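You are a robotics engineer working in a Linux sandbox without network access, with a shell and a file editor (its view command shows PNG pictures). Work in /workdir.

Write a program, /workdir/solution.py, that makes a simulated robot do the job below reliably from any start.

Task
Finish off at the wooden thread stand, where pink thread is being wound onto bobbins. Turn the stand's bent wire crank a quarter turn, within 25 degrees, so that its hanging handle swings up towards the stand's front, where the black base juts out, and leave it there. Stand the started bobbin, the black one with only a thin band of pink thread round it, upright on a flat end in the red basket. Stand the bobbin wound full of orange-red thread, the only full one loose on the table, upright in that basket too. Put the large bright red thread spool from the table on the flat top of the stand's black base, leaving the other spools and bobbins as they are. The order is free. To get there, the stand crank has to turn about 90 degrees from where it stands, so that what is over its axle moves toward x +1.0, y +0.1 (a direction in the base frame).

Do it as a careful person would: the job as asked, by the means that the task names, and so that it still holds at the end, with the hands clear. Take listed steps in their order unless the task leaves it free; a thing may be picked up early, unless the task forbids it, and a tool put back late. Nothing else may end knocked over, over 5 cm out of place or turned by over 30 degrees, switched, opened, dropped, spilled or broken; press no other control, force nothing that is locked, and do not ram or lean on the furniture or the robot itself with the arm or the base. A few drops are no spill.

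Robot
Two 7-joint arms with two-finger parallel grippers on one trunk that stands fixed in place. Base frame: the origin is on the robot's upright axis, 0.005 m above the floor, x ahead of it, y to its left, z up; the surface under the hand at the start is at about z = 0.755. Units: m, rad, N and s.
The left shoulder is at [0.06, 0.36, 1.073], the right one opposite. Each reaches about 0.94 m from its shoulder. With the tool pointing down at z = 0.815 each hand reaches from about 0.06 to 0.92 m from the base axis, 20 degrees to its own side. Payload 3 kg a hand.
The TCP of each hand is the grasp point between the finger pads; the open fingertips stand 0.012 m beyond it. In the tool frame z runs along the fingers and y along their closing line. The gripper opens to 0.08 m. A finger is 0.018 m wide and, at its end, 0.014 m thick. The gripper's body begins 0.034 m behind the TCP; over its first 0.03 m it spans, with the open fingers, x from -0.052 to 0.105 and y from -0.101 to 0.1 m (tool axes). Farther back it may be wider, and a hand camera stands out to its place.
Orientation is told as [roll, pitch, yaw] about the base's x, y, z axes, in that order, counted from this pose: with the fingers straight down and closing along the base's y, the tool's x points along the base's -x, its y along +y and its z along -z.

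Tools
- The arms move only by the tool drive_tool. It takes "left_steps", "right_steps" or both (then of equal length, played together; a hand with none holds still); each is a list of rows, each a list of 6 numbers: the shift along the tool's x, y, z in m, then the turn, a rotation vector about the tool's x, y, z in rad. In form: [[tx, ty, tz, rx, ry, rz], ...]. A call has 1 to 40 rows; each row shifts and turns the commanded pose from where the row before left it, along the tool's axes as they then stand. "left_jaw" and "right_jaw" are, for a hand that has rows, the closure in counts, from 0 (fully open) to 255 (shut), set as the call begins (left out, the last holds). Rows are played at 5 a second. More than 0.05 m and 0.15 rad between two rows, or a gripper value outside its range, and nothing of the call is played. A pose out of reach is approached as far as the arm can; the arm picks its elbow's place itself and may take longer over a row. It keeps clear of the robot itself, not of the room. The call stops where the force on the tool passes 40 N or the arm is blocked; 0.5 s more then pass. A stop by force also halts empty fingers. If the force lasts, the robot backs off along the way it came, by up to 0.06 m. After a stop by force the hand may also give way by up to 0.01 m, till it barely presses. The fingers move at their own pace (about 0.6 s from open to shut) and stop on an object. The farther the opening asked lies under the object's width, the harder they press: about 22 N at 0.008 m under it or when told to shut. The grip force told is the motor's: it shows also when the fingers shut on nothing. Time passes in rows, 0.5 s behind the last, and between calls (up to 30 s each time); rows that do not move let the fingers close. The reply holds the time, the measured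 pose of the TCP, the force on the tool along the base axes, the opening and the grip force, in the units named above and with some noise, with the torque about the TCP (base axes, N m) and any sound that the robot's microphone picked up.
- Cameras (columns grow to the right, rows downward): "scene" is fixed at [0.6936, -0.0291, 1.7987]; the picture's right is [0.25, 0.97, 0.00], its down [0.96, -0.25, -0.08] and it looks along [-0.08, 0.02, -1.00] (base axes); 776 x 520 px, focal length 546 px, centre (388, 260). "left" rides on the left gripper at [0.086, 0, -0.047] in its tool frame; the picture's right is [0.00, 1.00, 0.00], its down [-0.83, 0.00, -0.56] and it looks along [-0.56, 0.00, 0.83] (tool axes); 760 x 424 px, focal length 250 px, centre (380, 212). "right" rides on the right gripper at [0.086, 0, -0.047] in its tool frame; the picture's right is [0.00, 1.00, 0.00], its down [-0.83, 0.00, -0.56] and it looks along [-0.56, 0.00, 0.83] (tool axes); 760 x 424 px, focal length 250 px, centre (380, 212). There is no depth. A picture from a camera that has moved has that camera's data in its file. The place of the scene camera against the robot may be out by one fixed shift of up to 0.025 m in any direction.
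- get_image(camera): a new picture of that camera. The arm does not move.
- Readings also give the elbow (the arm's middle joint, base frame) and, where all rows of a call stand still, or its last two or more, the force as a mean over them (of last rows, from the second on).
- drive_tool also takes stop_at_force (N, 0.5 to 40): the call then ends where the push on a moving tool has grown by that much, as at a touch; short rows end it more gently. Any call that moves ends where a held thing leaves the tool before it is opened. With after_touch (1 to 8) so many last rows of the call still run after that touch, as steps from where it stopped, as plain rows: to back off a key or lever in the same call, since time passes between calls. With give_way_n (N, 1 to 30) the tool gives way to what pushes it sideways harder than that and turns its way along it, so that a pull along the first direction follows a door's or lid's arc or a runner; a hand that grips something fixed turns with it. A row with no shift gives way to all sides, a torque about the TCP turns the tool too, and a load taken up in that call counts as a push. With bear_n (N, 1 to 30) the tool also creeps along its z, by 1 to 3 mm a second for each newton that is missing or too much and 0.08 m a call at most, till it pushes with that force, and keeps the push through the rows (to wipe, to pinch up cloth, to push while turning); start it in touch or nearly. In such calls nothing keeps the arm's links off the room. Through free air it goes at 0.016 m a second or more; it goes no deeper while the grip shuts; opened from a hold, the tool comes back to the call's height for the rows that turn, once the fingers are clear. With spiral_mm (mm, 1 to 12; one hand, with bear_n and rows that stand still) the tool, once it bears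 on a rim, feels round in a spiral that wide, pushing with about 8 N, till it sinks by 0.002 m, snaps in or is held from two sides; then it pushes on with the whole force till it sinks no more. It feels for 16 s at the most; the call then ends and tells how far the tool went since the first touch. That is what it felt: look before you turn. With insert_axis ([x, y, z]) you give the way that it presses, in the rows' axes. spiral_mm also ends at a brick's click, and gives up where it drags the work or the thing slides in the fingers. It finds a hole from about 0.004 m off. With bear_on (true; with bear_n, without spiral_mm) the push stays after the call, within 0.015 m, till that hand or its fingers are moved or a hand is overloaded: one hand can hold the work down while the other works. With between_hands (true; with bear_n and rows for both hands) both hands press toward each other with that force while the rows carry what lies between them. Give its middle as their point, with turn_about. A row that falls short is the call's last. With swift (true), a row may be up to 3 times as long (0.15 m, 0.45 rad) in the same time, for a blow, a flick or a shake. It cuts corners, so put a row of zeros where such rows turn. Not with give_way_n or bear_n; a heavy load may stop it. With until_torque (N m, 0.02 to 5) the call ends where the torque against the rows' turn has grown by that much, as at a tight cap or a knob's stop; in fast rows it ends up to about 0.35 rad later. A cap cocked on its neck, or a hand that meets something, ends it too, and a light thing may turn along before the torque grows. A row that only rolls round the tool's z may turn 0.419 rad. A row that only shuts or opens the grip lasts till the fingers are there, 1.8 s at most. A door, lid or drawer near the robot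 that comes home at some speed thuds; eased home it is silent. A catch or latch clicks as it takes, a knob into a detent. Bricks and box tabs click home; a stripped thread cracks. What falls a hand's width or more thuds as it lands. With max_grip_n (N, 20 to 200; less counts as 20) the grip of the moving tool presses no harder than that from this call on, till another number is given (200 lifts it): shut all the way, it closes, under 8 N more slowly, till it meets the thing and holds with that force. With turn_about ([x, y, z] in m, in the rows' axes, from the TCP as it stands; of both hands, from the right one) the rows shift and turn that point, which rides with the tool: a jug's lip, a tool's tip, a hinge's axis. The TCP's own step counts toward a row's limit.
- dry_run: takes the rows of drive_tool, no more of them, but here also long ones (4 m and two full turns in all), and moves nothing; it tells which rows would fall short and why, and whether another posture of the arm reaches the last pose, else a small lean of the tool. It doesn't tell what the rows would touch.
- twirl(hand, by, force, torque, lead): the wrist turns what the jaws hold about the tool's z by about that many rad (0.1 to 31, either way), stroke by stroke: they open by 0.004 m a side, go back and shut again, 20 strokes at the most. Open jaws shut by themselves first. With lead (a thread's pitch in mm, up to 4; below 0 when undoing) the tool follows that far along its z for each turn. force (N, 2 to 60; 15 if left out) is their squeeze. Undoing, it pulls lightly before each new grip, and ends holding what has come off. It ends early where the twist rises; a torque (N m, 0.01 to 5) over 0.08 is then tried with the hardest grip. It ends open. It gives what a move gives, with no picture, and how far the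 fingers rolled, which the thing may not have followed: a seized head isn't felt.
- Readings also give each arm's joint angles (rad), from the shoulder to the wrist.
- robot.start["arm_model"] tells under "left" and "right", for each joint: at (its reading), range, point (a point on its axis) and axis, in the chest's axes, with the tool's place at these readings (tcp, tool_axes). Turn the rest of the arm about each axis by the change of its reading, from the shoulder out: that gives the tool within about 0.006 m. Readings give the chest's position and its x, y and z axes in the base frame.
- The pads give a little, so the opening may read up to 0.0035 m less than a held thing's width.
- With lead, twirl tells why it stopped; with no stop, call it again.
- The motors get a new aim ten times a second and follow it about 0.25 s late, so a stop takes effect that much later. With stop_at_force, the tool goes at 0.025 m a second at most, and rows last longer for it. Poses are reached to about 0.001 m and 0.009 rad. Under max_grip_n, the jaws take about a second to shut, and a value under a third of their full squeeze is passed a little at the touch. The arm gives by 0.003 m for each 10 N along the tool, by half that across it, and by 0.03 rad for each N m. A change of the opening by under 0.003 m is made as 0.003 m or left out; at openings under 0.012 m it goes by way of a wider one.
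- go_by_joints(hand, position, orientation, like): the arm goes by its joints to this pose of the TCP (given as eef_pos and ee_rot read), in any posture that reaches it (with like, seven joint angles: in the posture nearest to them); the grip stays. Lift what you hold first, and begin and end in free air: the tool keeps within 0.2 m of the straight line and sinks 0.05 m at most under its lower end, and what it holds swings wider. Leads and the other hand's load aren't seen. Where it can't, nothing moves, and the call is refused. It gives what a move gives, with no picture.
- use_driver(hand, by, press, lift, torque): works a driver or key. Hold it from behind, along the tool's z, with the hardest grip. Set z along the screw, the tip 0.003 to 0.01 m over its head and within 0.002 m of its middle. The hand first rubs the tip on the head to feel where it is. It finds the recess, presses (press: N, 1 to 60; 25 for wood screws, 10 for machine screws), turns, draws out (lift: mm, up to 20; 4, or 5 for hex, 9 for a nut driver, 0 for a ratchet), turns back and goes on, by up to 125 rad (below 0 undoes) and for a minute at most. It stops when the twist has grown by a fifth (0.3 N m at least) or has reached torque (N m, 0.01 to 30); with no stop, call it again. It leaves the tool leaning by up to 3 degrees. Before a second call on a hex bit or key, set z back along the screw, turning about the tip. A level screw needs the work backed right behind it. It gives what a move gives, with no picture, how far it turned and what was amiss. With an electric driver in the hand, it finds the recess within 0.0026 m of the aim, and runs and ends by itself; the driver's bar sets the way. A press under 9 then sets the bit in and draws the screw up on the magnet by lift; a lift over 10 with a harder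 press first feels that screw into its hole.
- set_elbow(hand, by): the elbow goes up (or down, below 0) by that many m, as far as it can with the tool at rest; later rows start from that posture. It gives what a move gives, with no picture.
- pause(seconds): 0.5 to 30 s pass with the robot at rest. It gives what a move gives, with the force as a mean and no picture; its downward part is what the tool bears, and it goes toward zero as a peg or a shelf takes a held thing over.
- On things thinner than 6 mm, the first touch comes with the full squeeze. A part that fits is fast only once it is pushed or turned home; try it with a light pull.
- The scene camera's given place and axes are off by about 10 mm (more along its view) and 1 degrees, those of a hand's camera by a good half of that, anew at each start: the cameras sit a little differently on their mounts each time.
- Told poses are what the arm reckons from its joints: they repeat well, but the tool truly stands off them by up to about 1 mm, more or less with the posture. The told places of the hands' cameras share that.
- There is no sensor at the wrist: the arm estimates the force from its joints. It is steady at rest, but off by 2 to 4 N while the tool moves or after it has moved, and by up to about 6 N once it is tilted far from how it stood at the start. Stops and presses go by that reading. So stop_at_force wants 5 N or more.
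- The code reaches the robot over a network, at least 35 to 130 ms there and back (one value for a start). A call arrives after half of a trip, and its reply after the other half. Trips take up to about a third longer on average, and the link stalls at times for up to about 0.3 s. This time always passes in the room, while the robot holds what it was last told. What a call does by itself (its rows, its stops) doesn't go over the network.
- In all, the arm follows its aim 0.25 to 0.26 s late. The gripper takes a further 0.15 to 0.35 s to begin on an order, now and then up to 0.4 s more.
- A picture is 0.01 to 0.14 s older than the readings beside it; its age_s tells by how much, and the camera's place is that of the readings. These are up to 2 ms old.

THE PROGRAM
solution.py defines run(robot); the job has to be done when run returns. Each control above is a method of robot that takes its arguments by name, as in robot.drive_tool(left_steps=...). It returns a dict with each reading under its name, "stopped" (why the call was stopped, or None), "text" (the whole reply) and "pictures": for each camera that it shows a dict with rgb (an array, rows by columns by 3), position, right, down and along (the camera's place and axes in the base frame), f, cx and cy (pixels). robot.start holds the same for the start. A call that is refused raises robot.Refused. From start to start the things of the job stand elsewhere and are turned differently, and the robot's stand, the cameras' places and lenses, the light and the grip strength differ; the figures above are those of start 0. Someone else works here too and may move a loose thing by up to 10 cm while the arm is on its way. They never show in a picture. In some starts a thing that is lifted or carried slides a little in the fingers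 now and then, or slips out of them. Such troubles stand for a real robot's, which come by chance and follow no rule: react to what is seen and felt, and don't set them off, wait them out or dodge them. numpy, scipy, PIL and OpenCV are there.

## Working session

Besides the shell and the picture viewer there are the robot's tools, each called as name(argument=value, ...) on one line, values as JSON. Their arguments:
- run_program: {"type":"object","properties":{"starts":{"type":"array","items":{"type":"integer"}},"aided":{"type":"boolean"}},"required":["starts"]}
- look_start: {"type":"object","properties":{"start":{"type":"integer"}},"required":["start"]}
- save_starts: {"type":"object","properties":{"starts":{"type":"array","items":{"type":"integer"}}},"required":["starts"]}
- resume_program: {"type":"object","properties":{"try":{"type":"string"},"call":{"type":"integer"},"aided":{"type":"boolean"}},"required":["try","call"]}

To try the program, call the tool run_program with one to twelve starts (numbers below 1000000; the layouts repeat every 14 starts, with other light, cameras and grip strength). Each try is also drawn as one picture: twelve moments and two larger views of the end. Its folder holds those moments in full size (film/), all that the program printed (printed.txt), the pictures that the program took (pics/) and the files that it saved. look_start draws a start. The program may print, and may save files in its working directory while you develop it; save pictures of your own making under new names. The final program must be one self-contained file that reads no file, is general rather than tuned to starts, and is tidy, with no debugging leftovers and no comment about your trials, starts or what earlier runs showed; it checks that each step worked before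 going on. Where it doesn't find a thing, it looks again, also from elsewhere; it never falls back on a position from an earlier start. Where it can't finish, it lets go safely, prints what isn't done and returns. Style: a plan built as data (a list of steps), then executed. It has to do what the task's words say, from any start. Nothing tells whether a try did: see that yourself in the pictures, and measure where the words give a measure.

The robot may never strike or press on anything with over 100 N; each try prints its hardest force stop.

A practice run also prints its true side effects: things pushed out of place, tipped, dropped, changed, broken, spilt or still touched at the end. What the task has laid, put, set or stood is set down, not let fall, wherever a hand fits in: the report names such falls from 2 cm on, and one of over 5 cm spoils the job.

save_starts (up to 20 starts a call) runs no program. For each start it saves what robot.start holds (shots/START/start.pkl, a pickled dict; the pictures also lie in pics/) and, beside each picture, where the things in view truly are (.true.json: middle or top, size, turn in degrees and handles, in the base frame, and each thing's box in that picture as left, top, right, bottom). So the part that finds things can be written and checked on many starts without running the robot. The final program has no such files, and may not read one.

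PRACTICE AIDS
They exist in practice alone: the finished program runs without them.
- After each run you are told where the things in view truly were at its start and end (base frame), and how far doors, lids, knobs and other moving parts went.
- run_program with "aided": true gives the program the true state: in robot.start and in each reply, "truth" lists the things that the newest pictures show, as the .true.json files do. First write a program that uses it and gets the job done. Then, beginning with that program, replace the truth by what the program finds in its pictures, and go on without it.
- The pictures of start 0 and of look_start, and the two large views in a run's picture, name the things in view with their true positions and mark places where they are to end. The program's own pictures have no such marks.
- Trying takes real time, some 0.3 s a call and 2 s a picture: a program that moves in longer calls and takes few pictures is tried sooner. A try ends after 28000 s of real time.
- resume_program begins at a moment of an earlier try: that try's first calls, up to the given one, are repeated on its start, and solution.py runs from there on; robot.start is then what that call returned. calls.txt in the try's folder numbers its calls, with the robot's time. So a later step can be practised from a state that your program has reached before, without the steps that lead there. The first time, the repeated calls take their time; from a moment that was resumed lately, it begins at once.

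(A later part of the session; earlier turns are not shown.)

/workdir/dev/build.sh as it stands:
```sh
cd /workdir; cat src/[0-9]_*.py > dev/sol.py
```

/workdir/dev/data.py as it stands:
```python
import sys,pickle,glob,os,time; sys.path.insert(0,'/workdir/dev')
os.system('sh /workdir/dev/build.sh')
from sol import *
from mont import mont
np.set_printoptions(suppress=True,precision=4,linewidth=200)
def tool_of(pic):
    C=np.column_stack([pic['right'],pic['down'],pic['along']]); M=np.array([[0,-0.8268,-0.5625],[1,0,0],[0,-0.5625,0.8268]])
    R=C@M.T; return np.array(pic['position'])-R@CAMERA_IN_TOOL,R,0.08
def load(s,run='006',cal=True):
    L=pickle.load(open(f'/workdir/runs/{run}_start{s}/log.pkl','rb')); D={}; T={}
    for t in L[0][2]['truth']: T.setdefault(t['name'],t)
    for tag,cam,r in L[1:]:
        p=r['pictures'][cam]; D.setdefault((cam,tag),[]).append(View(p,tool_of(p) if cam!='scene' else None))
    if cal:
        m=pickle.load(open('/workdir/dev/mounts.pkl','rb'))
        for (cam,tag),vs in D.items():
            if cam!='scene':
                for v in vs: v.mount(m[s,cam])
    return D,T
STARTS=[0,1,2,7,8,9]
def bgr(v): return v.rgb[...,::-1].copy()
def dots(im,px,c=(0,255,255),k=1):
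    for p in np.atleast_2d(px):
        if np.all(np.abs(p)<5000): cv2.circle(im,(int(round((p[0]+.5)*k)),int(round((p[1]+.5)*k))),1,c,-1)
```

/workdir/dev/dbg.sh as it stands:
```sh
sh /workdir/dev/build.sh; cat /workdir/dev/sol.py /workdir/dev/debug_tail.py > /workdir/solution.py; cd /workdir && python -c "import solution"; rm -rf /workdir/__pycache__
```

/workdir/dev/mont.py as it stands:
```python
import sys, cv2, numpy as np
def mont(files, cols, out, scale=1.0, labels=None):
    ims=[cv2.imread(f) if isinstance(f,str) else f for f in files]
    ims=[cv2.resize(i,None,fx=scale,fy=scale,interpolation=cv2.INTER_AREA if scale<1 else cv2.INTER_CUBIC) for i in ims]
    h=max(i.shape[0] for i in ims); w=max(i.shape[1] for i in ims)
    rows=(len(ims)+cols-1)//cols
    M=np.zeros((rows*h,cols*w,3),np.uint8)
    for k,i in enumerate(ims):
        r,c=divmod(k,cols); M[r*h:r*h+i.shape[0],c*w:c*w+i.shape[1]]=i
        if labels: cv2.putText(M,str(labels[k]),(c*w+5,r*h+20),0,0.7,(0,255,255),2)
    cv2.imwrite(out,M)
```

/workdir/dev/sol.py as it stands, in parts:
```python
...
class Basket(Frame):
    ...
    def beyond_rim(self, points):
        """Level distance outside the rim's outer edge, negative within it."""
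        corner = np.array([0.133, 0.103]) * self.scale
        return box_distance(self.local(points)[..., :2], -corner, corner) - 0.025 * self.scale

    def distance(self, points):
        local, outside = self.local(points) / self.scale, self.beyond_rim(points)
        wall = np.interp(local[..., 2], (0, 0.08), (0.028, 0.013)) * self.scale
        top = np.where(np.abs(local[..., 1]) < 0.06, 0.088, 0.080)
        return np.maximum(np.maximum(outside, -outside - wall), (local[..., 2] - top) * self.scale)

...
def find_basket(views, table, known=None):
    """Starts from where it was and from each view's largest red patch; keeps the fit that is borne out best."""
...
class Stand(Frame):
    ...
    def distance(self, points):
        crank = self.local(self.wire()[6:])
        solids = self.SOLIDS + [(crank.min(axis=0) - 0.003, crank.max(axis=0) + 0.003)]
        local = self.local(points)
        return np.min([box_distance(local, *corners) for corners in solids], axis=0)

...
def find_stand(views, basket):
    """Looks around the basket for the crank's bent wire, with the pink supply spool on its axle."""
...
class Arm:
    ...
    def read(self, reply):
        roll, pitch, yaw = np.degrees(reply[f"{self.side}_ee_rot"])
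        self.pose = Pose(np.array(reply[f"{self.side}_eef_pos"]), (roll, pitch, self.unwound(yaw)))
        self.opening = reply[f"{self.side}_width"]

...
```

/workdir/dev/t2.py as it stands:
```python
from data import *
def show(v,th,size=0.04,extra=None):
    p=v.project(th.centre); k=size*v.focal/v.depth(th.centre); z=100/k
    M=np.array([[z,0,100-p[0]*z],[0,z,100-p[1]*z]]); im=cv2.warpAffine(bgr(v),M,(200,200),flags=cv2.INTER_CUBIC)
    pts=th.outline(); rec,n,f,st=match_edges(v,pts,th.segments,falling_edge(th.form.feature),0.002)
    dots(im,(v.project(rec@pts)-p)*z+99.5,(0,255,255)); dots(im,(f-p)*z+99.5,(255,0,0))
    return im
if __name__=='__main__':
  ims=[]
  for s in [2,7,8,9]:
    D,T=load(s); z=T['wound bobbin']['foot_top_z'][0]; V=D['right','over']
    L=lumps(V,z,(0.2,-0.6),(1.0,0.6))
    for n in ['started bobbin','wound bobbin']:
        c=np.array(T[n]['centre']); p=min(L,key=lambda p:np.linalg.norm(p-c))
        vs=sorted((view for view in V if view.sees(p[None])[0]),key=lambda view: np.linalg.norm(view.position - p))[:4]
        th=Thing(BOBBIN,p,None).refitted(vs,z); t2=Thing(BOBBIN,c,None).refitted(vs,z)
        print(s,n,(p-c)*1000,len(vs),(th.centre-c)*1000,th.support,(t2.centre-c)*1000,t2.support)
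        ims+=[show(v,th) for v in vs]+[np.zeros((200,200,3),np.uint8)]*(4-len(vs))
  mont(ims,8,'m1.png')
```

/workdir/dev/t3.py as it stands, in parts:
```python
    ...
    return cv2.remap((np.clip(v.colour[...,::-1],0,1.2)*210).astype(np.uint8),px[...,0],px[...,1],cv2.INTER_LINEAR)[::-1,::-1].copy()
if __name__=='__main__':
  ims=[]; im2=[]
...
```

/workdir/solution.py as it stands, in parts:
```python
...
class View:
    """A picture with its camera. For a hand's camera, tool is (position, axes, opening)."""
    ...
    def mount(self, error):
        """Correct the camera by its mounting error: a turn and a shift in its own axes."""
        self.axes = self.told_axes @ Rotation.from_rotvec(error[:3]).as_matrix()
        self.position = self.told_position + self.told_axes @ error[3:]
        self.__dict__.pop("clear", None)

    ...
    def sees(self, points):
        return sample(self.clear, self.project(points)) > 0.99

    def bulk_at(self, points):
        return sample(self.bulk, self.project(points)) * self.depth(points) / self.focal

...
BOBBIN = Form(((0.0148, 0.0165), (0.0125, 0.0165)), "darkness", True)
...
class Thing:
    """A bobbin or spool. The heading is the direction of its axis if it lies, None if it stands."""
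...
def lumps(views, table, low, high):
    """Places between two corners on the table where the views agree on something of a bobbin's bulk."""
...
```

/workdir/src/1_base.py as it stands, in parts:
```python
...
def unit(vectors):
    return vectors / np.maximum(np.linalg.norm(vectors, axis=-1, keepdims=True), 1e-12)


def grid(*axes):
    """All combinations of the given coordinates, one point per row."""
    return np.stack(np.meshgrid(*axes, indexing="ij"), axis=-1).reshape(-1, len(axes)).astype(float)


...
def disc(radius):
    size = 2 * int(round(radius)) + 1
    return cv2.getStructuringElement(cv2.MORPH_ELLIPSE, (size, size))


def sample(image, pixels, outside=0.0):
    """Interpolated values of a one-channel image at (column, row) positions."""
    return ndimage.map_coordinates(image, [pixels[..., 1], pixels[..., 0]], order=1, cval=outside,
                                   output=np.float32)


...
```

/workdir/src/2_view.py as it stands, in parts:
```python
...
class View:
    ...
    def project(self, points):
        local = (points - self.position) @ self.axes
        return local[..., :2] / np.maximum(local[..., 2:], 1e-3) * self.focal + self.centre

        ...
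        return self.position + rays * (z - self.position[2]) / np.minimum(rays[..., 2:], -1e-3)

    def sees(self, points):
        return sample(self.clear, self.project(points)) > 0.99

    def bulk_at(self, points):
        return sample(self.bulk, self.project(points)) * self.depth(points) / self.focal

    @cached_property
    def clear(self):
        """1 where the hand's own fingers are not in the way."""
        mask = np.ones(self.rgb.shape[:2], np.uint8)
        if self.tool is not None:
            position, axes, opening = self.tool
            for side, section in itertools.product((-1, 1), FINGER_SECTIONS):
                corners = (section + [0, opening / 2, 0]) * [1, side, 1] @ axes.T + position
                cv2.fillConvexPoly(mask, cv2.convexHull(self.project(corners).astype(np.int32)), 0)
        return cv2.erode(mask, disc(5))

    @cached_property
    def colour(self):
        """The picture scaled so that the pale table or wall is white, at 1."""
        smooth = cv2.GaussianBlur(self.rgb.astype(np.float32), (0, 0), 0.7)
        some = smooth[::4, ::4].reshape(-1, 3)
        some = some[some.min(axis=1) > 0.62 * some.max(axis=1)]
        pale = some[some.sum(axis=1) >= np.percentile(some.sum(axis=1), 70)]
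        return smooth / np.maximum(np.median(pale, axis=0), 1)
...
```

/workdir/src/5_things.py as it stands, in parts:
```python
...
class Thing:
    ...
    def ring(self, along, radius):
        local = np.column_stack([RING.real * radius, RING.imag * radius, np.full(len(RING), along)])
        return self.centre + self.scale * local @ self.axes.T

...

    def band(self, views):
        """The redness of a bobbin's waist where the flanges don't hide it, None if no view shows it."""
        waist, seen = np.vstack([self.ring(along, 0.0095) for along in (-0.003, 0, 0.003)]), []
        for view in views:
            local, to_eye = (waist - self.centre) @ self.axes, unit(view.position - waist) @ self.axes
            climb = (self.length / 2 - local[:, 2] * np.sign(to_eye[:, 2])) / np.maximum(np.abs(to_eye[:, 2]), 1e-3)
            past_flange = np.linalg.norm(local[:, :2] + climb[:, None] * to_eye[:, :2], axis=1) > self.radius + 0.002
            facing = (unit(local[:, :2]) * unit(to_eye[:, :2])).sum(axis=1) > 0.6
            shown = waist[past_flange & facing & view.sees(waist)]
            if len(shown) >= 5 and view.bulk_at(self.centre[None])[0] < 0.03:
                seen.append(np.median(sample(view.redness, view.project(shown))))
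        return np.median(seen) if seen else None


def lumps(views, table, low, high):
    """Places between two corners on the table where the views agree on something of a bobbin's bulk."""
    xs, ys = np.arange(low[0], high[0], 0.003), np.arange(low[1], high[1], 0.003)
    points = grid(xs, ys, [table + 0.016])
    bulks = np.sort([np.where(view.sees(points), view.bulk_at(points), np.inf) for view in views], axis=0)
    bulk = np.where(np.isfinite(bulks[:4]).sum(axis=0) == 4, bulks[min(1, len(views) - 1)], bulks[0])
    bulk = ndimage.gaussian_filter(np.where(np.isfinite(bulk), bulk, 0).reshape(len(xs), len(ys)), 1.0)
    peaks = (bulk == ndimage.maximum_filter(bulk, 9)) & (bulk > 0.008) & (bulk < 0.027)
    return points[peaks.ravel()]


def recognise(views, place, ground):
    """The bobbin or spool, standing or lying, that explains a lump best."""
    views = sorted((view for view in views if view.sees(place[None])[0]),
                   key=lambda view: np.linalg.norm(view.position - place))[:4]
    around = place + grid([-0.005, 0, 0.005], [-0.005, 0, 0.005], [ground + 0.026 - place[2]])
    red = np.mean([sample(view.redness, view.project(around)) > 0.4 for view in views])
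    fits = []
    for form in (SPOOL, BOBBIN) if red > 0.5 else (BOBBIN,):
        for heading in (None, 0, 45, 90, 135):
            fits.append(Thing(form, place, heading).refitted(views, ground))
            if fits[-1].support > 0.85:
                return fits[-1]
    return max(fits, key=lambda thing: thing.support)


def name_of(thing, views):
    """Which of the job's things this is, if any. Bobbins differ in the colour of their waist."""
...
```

```bash
cd /workdir && cut -c1-260 runs/007_start0/trace.txt
```

```text
#17 t20 calibrate [8] -> [ 0.001   0.0038  0.0128  0.0053 -0.0013 -0.0051] 
#34 t44 calibrate [8] -> [-0.0059  0.0045 -0.0066 -0.0033  0.0037  0.001 ] 
#34 t44 find_basket [8] 0.7550 -> Basket([ 0.8064 -0.1378  0.7546],1.8,0.995) 
#34 t44 find_stand [8] Basket([ 0.8064 -0.1378  0.7546],1.8,0.995) -> Stand([0.92   0.1182 0.9693],6.4,sw12.2) 
#34 t44   fit  (Stand([0.92   0.1181 0.9692],6.6,sw13.4),0.9952)
#34 t44    name T(S,[0.4983 0.1707 0.7739],6,s0.962,sup1.00) 0.6802 large spool
#34 t44    name T(B,[ 0.5306 -0.1015  0.7698],None,s0.995,sup1.00) 0.4983 wound bobbin
#34 t44    name T(B,[0.7022 0.2512 0.7691],None,s0.969,sup0.96) -0.0301 None
#34 t44    name T(B,[0.8057 0.253  0.7688],None,s0.966,sup0.99) -0.0302 None
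#34 t44 sight [16] [0.55 0.  ] 0.4500 -> {large spool:T(S,[0.4983 0.1707 0.7739],6,s0.962,sup1.00),wound bobbin:T(B,[ 0.5306 -0.1015  0.7698],None,s0.995,sup1.00)} 
#40 t59 find_basket [3] 0.7546 Basket([ 0.8064 -0.1378  0.7546],1.8,0.995) -> Basket([ 0.8057 -0.1375  0.754 ],1.9,0.995) 
#40 t59 inspect_basket -> [3] 
#44 t64    name T(B,[ 0.5306 -0.1014  0.7698],None,s0.991,sup1.00) 0.5581 wound bobbin
#44 t64    name T(B,[0.6598 0.0548 0.7691],None,s0.982,sup1.00) 0.1686 started bobbin
#44 t64 sight [2] [ 0.5306 -0.1015  0.7698] 0.2000 -> {wound bobbin:T(B,[ 0.5306 -0.1014  0.7698],None,s0.991,sup1.00),started bobbin:T(B,[0.6598 0.0548 0.7691],None,s0.982,sup1.00)} 
#44 t64 locate wound bobbin right -> (T(B,[ 0.5306 -0.1014  0.7698],None,s0.991,sup1.00),.) 
#45 t64 best_grasp right T(B,[ 0.5306 -0.1014  0.7698],None,s0.991,sup1.00) [20] -> P([ 0.5306 -0.1014  0.7795],[ 0. 14.  0.]) 
#48 t67   fit /pick T(B,[ 0.533  -0.1008  0.7698],None,s0.990,sup0.05)
While trying to stand the wound bobbin in the basket: the wound bobbin is no longer where it was.
#49 t69 inspect_basket -> [3] 
#54 t73    name T(B,[0.6599 0.0546 0.7693],None,s0.988,sup1.00) 0.1387 started bobbin
#54 t73 sight [2] [ 0.5306 -0.1014  0.7698] 0.2000 -> {started bobbin:T(B,[0.6599 0.0546 0.7693],None,s0.988,sup1.00)} 
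#76 t97    name T(B,[ 0.4745 -0.0563  0.7695],None,s0.994,sup1.00) 0.4979 wound bobbin
#76 t97    name T(S,[0.4985 0.1708 0.7736],6,s0.957,sup1.00) 0.6780 large spool
#76 t97    name T(B,[0.6586 0.0543 0.7695],None,s0.982,sup1.00) 0.1040 started bobbin
#76 t97    name T(B,[0.8054 0.2537 0.7693],None,s0.971,sup0.97) -0.0155 None
#76 t97 sight [10] [0.55 0.  ] 0.4500 -> {wound bobbin:T(B,[ 0.4745 -0.0563  0.7695],None,s0.994,sup1.00),large spool:T(S,[0.4985 0.1708 0.7736],6,s0.957,sup1.00),started bobbin:T(B,[0.6586 0.0543 0.7695],None,s0.982,sup1.00)} 
#80 t107    name T(B,[ 0.4745 -0.056   0.7694],None,s0.992,sup1.00) 0.5574 wound bobbin
#80 t107    name T(B,[0.6593 0.055  0.7692],None,s0.986,sup1.00) 0.1552 started bobbin
#80 t107 sight [2] [ 0.4745 -0.0563  0.7695] 0.2000 -> {wound bobbin:T(B,[ 0.4745 -0.056   0.7694],None,s0.992,sup1.00),started bobbin:T(B,[0.6593 0.055  0.7692],None,s0.986,sup1.00)} 
#80 t107 locate wound bobbin right -> (T(B,[ 0.4745 -0.056   0.7694],None,s0.992,sup1.00),.) 
#81 t107 best_grasp right T(B,[ 0.4745 -0.056   0.7694],None,s0.992,sup1.00) [20] -> P([ 0.4745 -0.056   0.7791],[ 0. 14.  0.]) 
#84 t110   fit /pick T(B,[ 0.4747 -0.0558  0.7695],None,s0.997,sup1.00)
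#85 t113 feel right P([ 0.4747 -0.0558  0.7791],[ 0. 14.  0.]) 0.0050 8 -> None [0.1298 0.5769 0.627 ]
#86 t115 close_on right 0.0329 0.0060 -> None 0.0329
#87 t116 pick right wound bobbin T(B,[ 0.4745 -0.056   0.7694],None,s0.992,sup1.00) P([ 0.4745 -0.056   0.7791],[ 0. 14.  0.]) -> None 
#88 t116 best_place right a(1722, 3) [13] a(1722, 13) a(1722, 13) -> P([ 0.7544 -0.1602  0.7824],[ 0.  14.  43.9]) room 0.0121 merit 0.0120
#90 t121   fit  (Basket([ 0.8057 -0.1371  0.754 ],1.8,0.995),0.7461)
#92 t124 feel right P([ 0.7544 -0.1602  0.8004],[ 0.  14.  43.9]) 0.0050 8 -> None [ 0.2572  0.3131 -0.5851]
#93 t128 feel right P([ 0.7544 -0.1602  0.7774],[ 0.  14.  43.9]) 0.0015 6 -> None [0.1572 0.0131 6.0149]
#95 t131 set_down right P([ 0.7544 -0.1602  0.7824],[ 0.  14.  43.9]) -> [ 0.7546 -0.1602  0.7738] 
#102 t138 find_basket [3] 0.7546 Basket([ 0.8057 -0.1375  0.754 ],1.9,0.995) -> Basket([ 0.8057 -0.1375  0.7538],1.8,0.994) 
#102 t138 inspect_basket -> [3] 
#102 t138   fit  T(B,[ 0.7541 -0.1603  0.7727],None,s0.998,sup0.99)
#102 t138 inspect_basket -> [3] 
#106 t144    name T(S,[0.4986 0.1718 0.7736],7,s0.996,sup0.85) 0.6801 large spool
#106 t144    name T(B,[0.6587 0.055  0.7696],None,s0.992,sup1.00) 0.0500 started bobbin
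#106 t144    name T(B,[0.7024 0.2523 0.769 ],None,s0.971,sup0.99) -0.0226 None
#106 t144    name T(B,[0.8061 0.2542 0.7689],None,s0.973,sup1.00) -0.0159 None
#106 t144 sight [2] [0.6593 0.055  0.7692] 0.2000 -> {large spool:T(S,[0.4986 0.1718 0.7736],7,s0.996,sup0.85),started bobbin:T(B,[0.6587 0.055  0.7696],None,s0.992,sup1.00)} 
#106 t144 locate started bobbin right -> (T(B,[0.6587 0.055  0.7696],None,s0.992,sup1.00),.) 
#107 t144 best_grasp right T(B,[0.6587 0.055  0.7696],None,s0.992,sup1.00) [20] -> P([0.6587 0.055  0.7792],[  0.  14. 150.]) 
#110 t151   fit /pick T(B,[0.657  0.0548 0.7697],None,s0.999,sup1.00)
#111 t153 feel right P([0.657  0.0548 0.7792],[  0.  14. 150.]) 0.0050 8 -> None [-0.0767 -0.6569 -0.4388]
#112 t155 close_on right 0.0330 0.0060 -> None 0.0333
#113 t156 pick right started bobbin T(B,[0.6587 0.055  0.7696],None,s0.992,sup1.00) P([0.6587 0.055  0.7792],[  0.  14. 150.]) -> None 
#114 t156 best_place right a(1722, 3) [13] a(1722, 13) a(1722, 13) -> P([ 0.745  -0.1185  0.7822],[  0.   14.  -40.2]) room 0.0115 merit 0.0115
#117 t165   fit  (Basket([ 0.8063 -0.1383  0.754 ],1.8,0.995),0.7381)
#119 t168 feel right P([ 0.745  -0.1185  0.8002],[  0.   14.  -40.2]) 0.0050 8 -> None [-0.6165 -0.4342 -0.3654]
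#120 t172 feel right P([ 0.745  -0.1185  0.7772],[  0.   14.  -40.2]) 0.0015 6 -> None [ 0.1835 -0.1342  7.0346]
#122 t175 set_down right P([ 0.745  -0.1185  0.7822],[  0.   14.  -40.2]) -> [ 0.7452 -0.1186  0.7746] 
#129 t182 find_basket [3] 0.7546 Basket([ 0.8057 -0.1375  0.7538],1.8,0.994) -> Basket([ 0.8056 -0.1377  0.754 ],1.8,0.994) 
#129 t182 inspect_basket -> [3] 
#129 t182   fit  T(B,[ 0.7449 -0.1185  0.7726],None,s0.991,sup1.00)
#134 t191 inspect_base -> (left,[2]) 
#138 t196    name T(S,[0.4978 0.1705 0.7737],6,s0.967,sup1.00) 0.7037 large spool
#138 t196 sight [2] [0.4986 0.1718 0.7736] 0.2000 -> {large spool:T(S,[0.4978 0.1705 0.7737],6,s0.967,sup1.00)} 
#138 t196 locate large spool left -> (T(S,[0.4978 0.1705 0.7737],6,s0.967,sup1.00),.) 
#139 t196 best_grasp left T(S,[0.4978 0.1705 0.7737],6,s0.967,sup1.00) ((0,-20,6.0646),(0,-20,-173.9354)) -> P([0.4978 0.1705 0.7757],[  0.  -20.    6.1]) 
#142 t200   fit /pick T(S,[0.4968 0.1703 0.7737],6,s0.967,sup0.97)
#143 t202 feel left P([0.4968 0.1703 0.7757],[  0.  -20.    6.1]) 0.0050 8 -> None [ 0.4152 -0.4297  0.3098]
#144 t204 close_on left 0.0379 0.0060 -> None 0.0385
#145 t205 pick left large spool T(S,[0.4978 0.1705 0.7737],6,s0.967,sup1.00) P([0.4978 0.1705 0.7757],[  0.  -20.    6.1]) -> None 
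#146 t205 best_place left a(1224, 3) [7] a(1224, 7) a(1224, 7) -> P([0.8263 0.075  0.8541],[  0.  -20.   21.6]) room 0.0058 merit -0.0040
#148 t211 feel left P([0.8263 0.075  0.8721],[  0.  -20.   21.6]) 0.0050 8 -> None [-0.1    -0.1458  1.0548]
#149 t215 feel left P([0.8263 0.075  0.8491],[  0.  -20.   21.6]) 0.0015 6 -> None [-0.3     0.2542  4.7548]
#151 t218 set_down left P([0.8263 0.075  0.8541],[  0.  -20.   21.6]) -> [0.826  0.0753 0.8519] 
#156 t223 inspect_base -> (left,[2]) 
#156 t223   fit  T(S,[0.8261 0.074  0.8527],21,s0.988,sup1.00)
#163 t235   fit /inspect_crank (Stand([0.9204 0.1184 0.9695],6.6,sw14.0),0.9919)
#163 t235 inspect_crank -> right Stand([0.9204 0.1184 0.9695],6.6,sw14.0)
#167 t243 feel right P([ 0.9287 -0.0749  0.9132],[  0.  -56.3   6.6]) 0.0050 10 -> None [-0.5507  0.1053  0.1593]
#168 t244 close_on right 0.0050 0.0025 -> None 0.0052
#178 t259   fit /inspect_crank (Stand([0.9214 0.1184 0.9695],6.4,sw105.0),0.9926)
#178 t259 inspect_crank -> right Stand([0.9214 0.1184 0.9695],6.4,sw105.0)
#184 t266 find_basket [3] 0.7546 Basket([ 0.8056 -0.1377  0.754 ],1.8,0.994) -> Basket([ 0.8056 -0.1377  0.7539],1.8,0.994) 
#184 t266 inspect_basket -> [3] 
#184 t266   fit  T(B,[ 0.7539 -0.1606  0.7729],None,s0.995,sup1.00)
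#184 t266 inspect_basket -> [3] 
#184 t266   fit  T(B,[ 0.745  -0.1187  0.7725],None,s0.991,sup1.00)
#189 t275 inspect_base -> (left,[2]) 
#189 t275   fit  T(S,[0.826  0.074  0.8536],21,s0.991,sup1.00)
#196 t287   fit /inspect_crank (Stand([0.9217 0.1184 0.9695],6.3,sw104.9),0.9928)
#196 t287 inspect_crank -> right Stand([0.9217 0.1184 0.9695],6.3,sw104.9)
#197 t291 end
```

View /workdir/runs/007_start0/film.png

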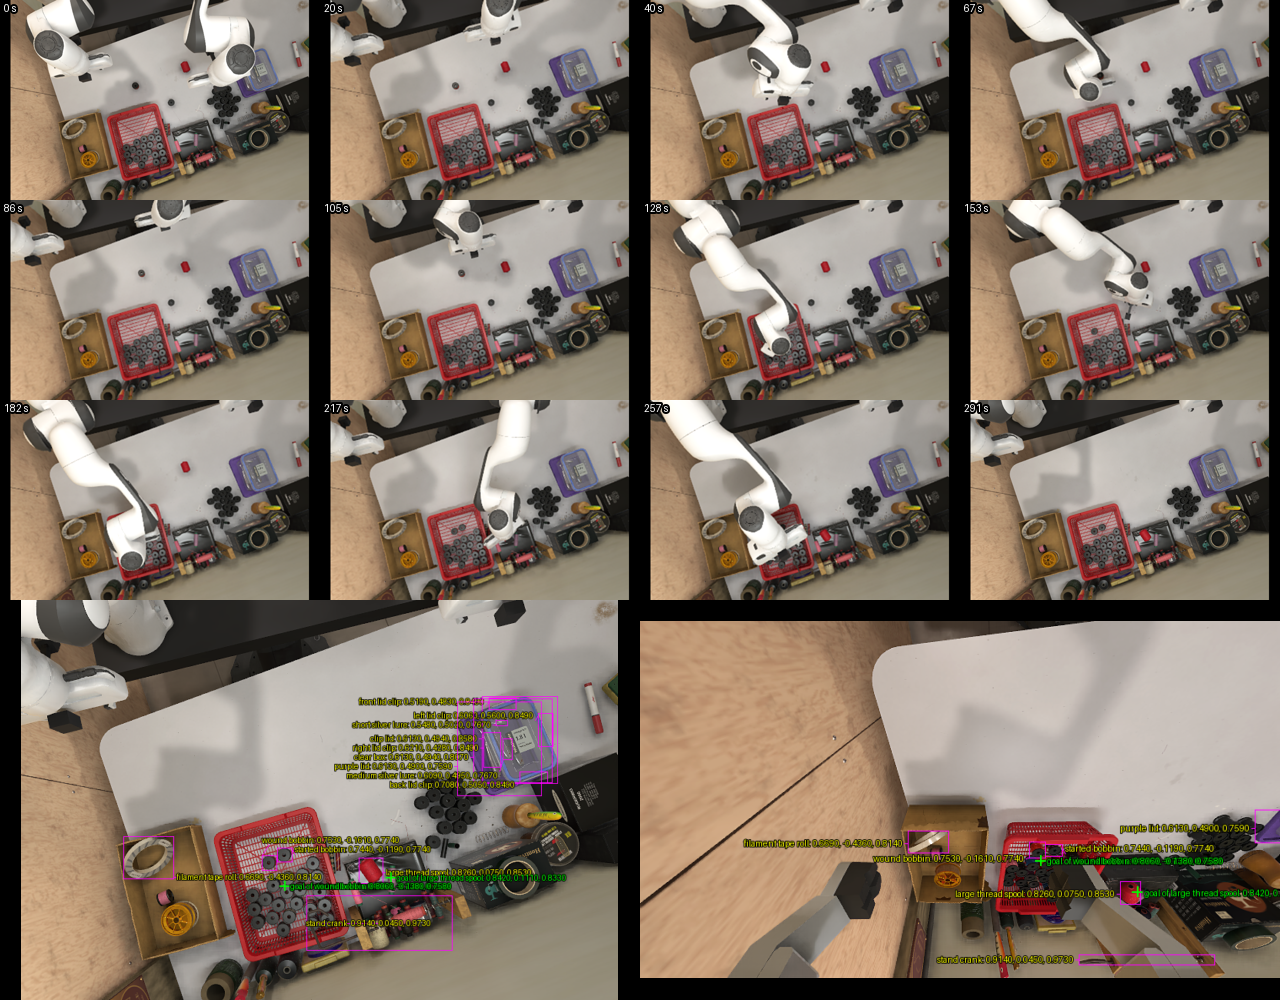

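```bash
cd /workdir && wc -l src/*.py
cat >> dev/data.py <<'EOF'
def loadrun(d):
    """list of (call,tag,side,View,truth)"""
    L,M=pickle.load(open(f'/workdir/runs/{d}/log.pkl','rb')); out=[]
    for call,tag,side,p,tool,truth in L:
        p=dict(p); p['rgb']=cv2.imdecode(p['rgb'],1); v=View(p,tool)
        if M[side] is not None: v.mount(M[side])
        out.append((call,tag,side,v,truth))
    return out
def views(R,a,b): return [e[3] for e in R if a<=e[0]<=b]
EOF
cd dev && python -c "
from data import *
from t2 import show
R=loadrun('007_start0'); V=views(R,0,34); z=0.7546
c=np.array([0.658,0.054,0.77]); L=lumps(V,z,(0.5,-0.1),(0.8,0.2)); print(L)
print([round(float(v.bulk_at(c[None])[0]),3) if v.sees(c[None])[0] else None for v in V])
th=Thing(BOBBIN,c,None); ims=[show(v,th,0.035) for v in V if v.sees(c[None])[0]]+[show(v,th,0.035) for v in views(R,103,106)]
mont(ims,8,'m1.png')
"
```

```text
   85 src/1_base.py
  155 src/2_view.py
   76 src/3_fit.py
  164 src/4_scene.py
  125 src/5_things.py
   89 src/6_room.py
  119 src/7_arm.py
  444 src/8_job.py
 1257 total
[[ 0.5     0.173   0.7706]
 [ 0.53   -0.1     0.7706]
 [ 0.791   0.002   0.7706]
 [ 0.8     0.041   0.7706]
 [ 0.8     0.065   0.7706]
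 [ 0.8     0.179   0.7706]]
[0.016, 0.014, 0.015, 0.005, None, 0.0, 0.001, 0.013, 0.016, 0.014, 0.015, 0.016, None, 0.02, 0.001, 0.014]
```

View /workdir/dev/m1.png

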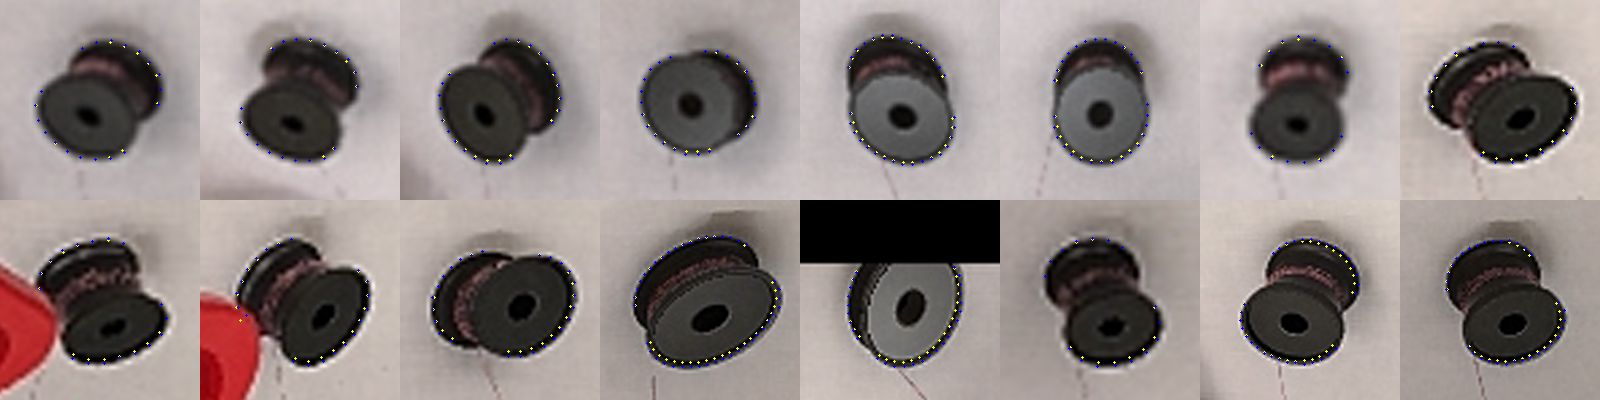

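```bash
cd /workdir && python - <<'EOF'
p='src/5_things.py'; s=open(p).read()
a=s.index('    def band'); b=s.index('def recognise')
s=s[:a]+'''    def band(self, views):
        """The redness of the reddest ring around a bobbin's waist, None if the flanges hide it in every view."""
        waist, seen = np.array([self.ring(along, 0.012) for along in np.linspace(-0.006, 0.004, 6)]), []
        local = (waist - self.centre) @ self.axes
        for view in views:
            to_eye = unit(view.position - waist) @ self.axes
            climb = (self.length / 2 - local[..., 2] * np.sign(to_eye[..., 2])) / (np.abs(to_eye[..., 2]) + 1e-3)
            past_flange = np.linalg.norm((local + climb[..., None] * to_eye)[..., :2], axis=-1) > self.radius + 0.002
            facing = (unit(local[..., :2]) * unit(to_eye[..., :2])).sum(axis=-1) > 0.6
            shown = past_flange & facing & view.sees(waist)
            if shown[3].sum() >= 4 and view.bulk_at(self.centre[None])[0] < 0.03:
                redness = sample(view.redness, view.project(waist))
                seen.append(max(ring[part].mean() for ring, part in zip(redness, shown) if part.sum() >= 4))
        return np.median(seen) if seen else None


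def lumps(views, table, low, high):
    """Places between two corners on the table where most views agree on something of a bobbin's bulk."""
    xs, ys = np.arange(low[0], high[0], 0.003), np.arange(low[1], high[1], 0.003)
    points = grid(xs, ys, [table + 0.016])
    bulks = np.sort([np.where(view.sees(points), view.bulk_at(points), np.inf) for view in views], axis=0)
    bulk = bulks[(np.isfinite(bulks).sum(axis=0) * 0.4).astype(int), np.arange(len(points))]
    bulk = ndimage.gaussian_filter(np.where(np.isfinite(bulk), bulk, 0).reshape(len(xs), len(ys)), 1.0)
    peaks = (bulk == ndimage.maximum_filter(bulk, 9)) & (bulk > 0.007) & (bulk < 0.027)
    return points[peaks.ravel()]


'''+s[b:]
open(p,'w').write(s)
p='src/2_view.py'; s=open(p).read()
a=s.index('    @cached_property\n    def cluttered'); b=s.index('    @cached_property\n    def wiry')
s=s[:a]+'''    @cached_property
    def bulk(self):
        """How many pixels deep each one lies within something that is not the bare table."""
        ground = cv2.dilate(cv2.blur(self.brightness, (5, 5)), np.ones((61, 61), np.uint8))
        solid = (self.brightness < np.clip(0.45 * ground, 0.25, 0.45)) | (self.tint > 0.4)
        solid = cv2.morphologyEx(solid.astype(np.uint8), cv2.MORPH_CLOSE, disc(2))
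        _, gaps, stats, _ = cv2.connectedComponentsWithStats(1 - solid, connectivity=4)
        solid = cv2.morphologyEx(solid | (stats[gaps, cv2.CC_STAT_AREA] < 1500), cv2.MORPH_OPEN, disc(2))
        return cv2.distanceTransform(solid, cv2.DIST_L2, 5)

'''+s[b:]
open(p,'w').write(s)
EOF
cd dev && cat > t5.py <<'EOF'
from data import *
def report(tag,V,z,lo,hi,b,st):
    out=[]; t=time.time(); L=[p for p in lumps(V,z,lo,hi) if b.beyond_rim(p)>-0.008 and st.distance(p)>0.008]
    for p in L:
        th=recognise(V,p,z); n=name_of(th,V)
        if n or th.support>0.93: bd=th.band(V); out.append(f"{(n or '-')[:3]}{'' if th.heading is None else 'L'}({th.centre[0]:.2f},{th.centre[1]:.2f}) {th.support:.2f} {bd if bd is None else round(float(bd),2)}")
    print(tag,len(L),round(time.time()-t,1),' | '.join(out))
if __name__=='__main__':
  for s in STARTS:
    D,T=load(s); V=D['right','over']; b=find_basket(V,0.755); st=find_stand(V,b); z=b.origin[2]
    report(f'{s} all',V+D['left','over'],z,(0.1,-0.45),(1.0,0.45),b,st)
    for n in ['started bobbin','wound bobbin']:
        c=np.array(T[n]['centre']); report('  '+n[:3],D['right',n][:2],z,c[:2]-0.2,c[:2]+0.2,b,st)
  R=loadrun('007_start0'); V=views(R,18,34); b=find_basket(V,0.755); st=find_stand(V,b); z=b.origin[2]
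  report('r all',views(R,0,34),z,(0.1,-0.45),(1.0,0.45),b,st); report('r',views(R,103,106),z,(0.45,-0.15),(0.85,0.25),b,st)
EOF
python t5.py
```

```text
0 all 12 4.0 larL(0.50,0.17) 1.00 0.71 | wou(0.53,-0.10) 1.00 0.51 | sta(0.66,0.05) 1.00 0.17
  sta 5 0.5 wou(0.53,-0.10) 1.00 0.59 | sta(0.66,0.05) 1.00 0.19 | -(0.70,0.25) 0.98 -0.03 | -(0.81,0.25) 1.00 -0.02
  wou 5 0.7 wou(0.53,-0.10) 1.00 0.58 | sta(0.66,0.05) 1.00 0.19
1 all 10 3.0 wou(0.44,-0.04) 1.00 0.57 | larL(0.50,0.10) 1.00 0.66 | sta(0.62,0.01) 1.00 0.21 | -(0.82,0.12) 1.00 -0.03
  sta 4 0.5 larL(0.50,0.10) 0.90 0.67 | sta(0.62,0.01) 1.00 0.24 | -(0.81,0.12) 0.96 0.0
  wou 3 0.3 wou(0.44,-0.04) 1.00 0.53 | larL(0.50,0.10) 1.00 0.64 | sta(0.62,0.01) 1.00 0.26
2 all 9 3.1 wou(0.44,-0.03) 1.00 0.61 | larL(0.44,0.16) 1.00 0.62 | sta(0.46,0.06) 1.00 0.24
  sta 4 0.5 larL(0.44,0.16) 0.98 0.59 | wou(0.44,-0.03) 1.00 0.61 | sta(0.46,0.06) 1.00 0.25
  wou 3 0.3 larL(0.44,0.16) 0.99 0.6 | wou(0.44,-0.03) 1.00 0.63 | sta(0.46,0.06) 1.00 0.26
7 all 11 3.3 wou(0.54,-0.17) 1.00 0.49 | larL(0.54,0.09) 1.00 0.71 | sta(0.62,0.01) 1.00 0.19 | -(0.86,0.10) 1.00 -0.02
  sta 5 0.7 wou(0.54,-0.17) 1.00 0.53 | larL(0.54,0.09) 0.95 0.69 | sta(0.62,0.01) 1.00 0.21
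  wou 2 0.2 wou(0.54,-0.17) 1.00 0.53 | sta(0.62,0.01) 1.00 0.24
8 all 7 2.4 wou(0.52,-0.01) 1.00 0.49 | larL(0.54,0.14) 1.00 0.7 | sta(0.66,0.02) 1.00 0.25
  sta 5 0.5 wou(0.52,-0.01) 1.00 0.49 | larL(0.54,0.14) 0.91 0.69 | sta(0.66,0.02) 1.00 0.24 | -(0.86,0.16) 0.95 -0.03
  wou 3 0.3 wou(0.52,-0.01) 1.00 0.49 | larL(0.54,0.14) 1.00 0.68 | sta(0.66,0.02) 1.00 0.28
9 all 9 2.9 wou(0.44,-0.02) 1.00 0.62 | sta(0.51,0.04) 1.00 0.21 | larL(0.52,0.15) 1.00 0.69
  sta 4 0.7 sta(0.51,0.04) 1.00 0.23 | larL(0.52,0.16) 1.00 0.71
  wou 3 0.3 wou(0.44,-0.02) 1.00 0.6 | sta(0.51,0.04) 1.00 0.26 | larL(0.52,0.16) 1.00 0.72
r all 14 4.5 larL(0.50,0.17) 1.00 0.7 | wou(0.53,-0.10) 1.00 0.51 | sta(0.66,0.05) 1.00 0.17
r 4 0.4 larL(0.50,0.17) 0.90 0.68 | sta(0.66,0.06) 1.00 0.17 | -(0.70,0.25) 0.97 -0.01 | -(0.81,0.25) 1.00 0.01
```

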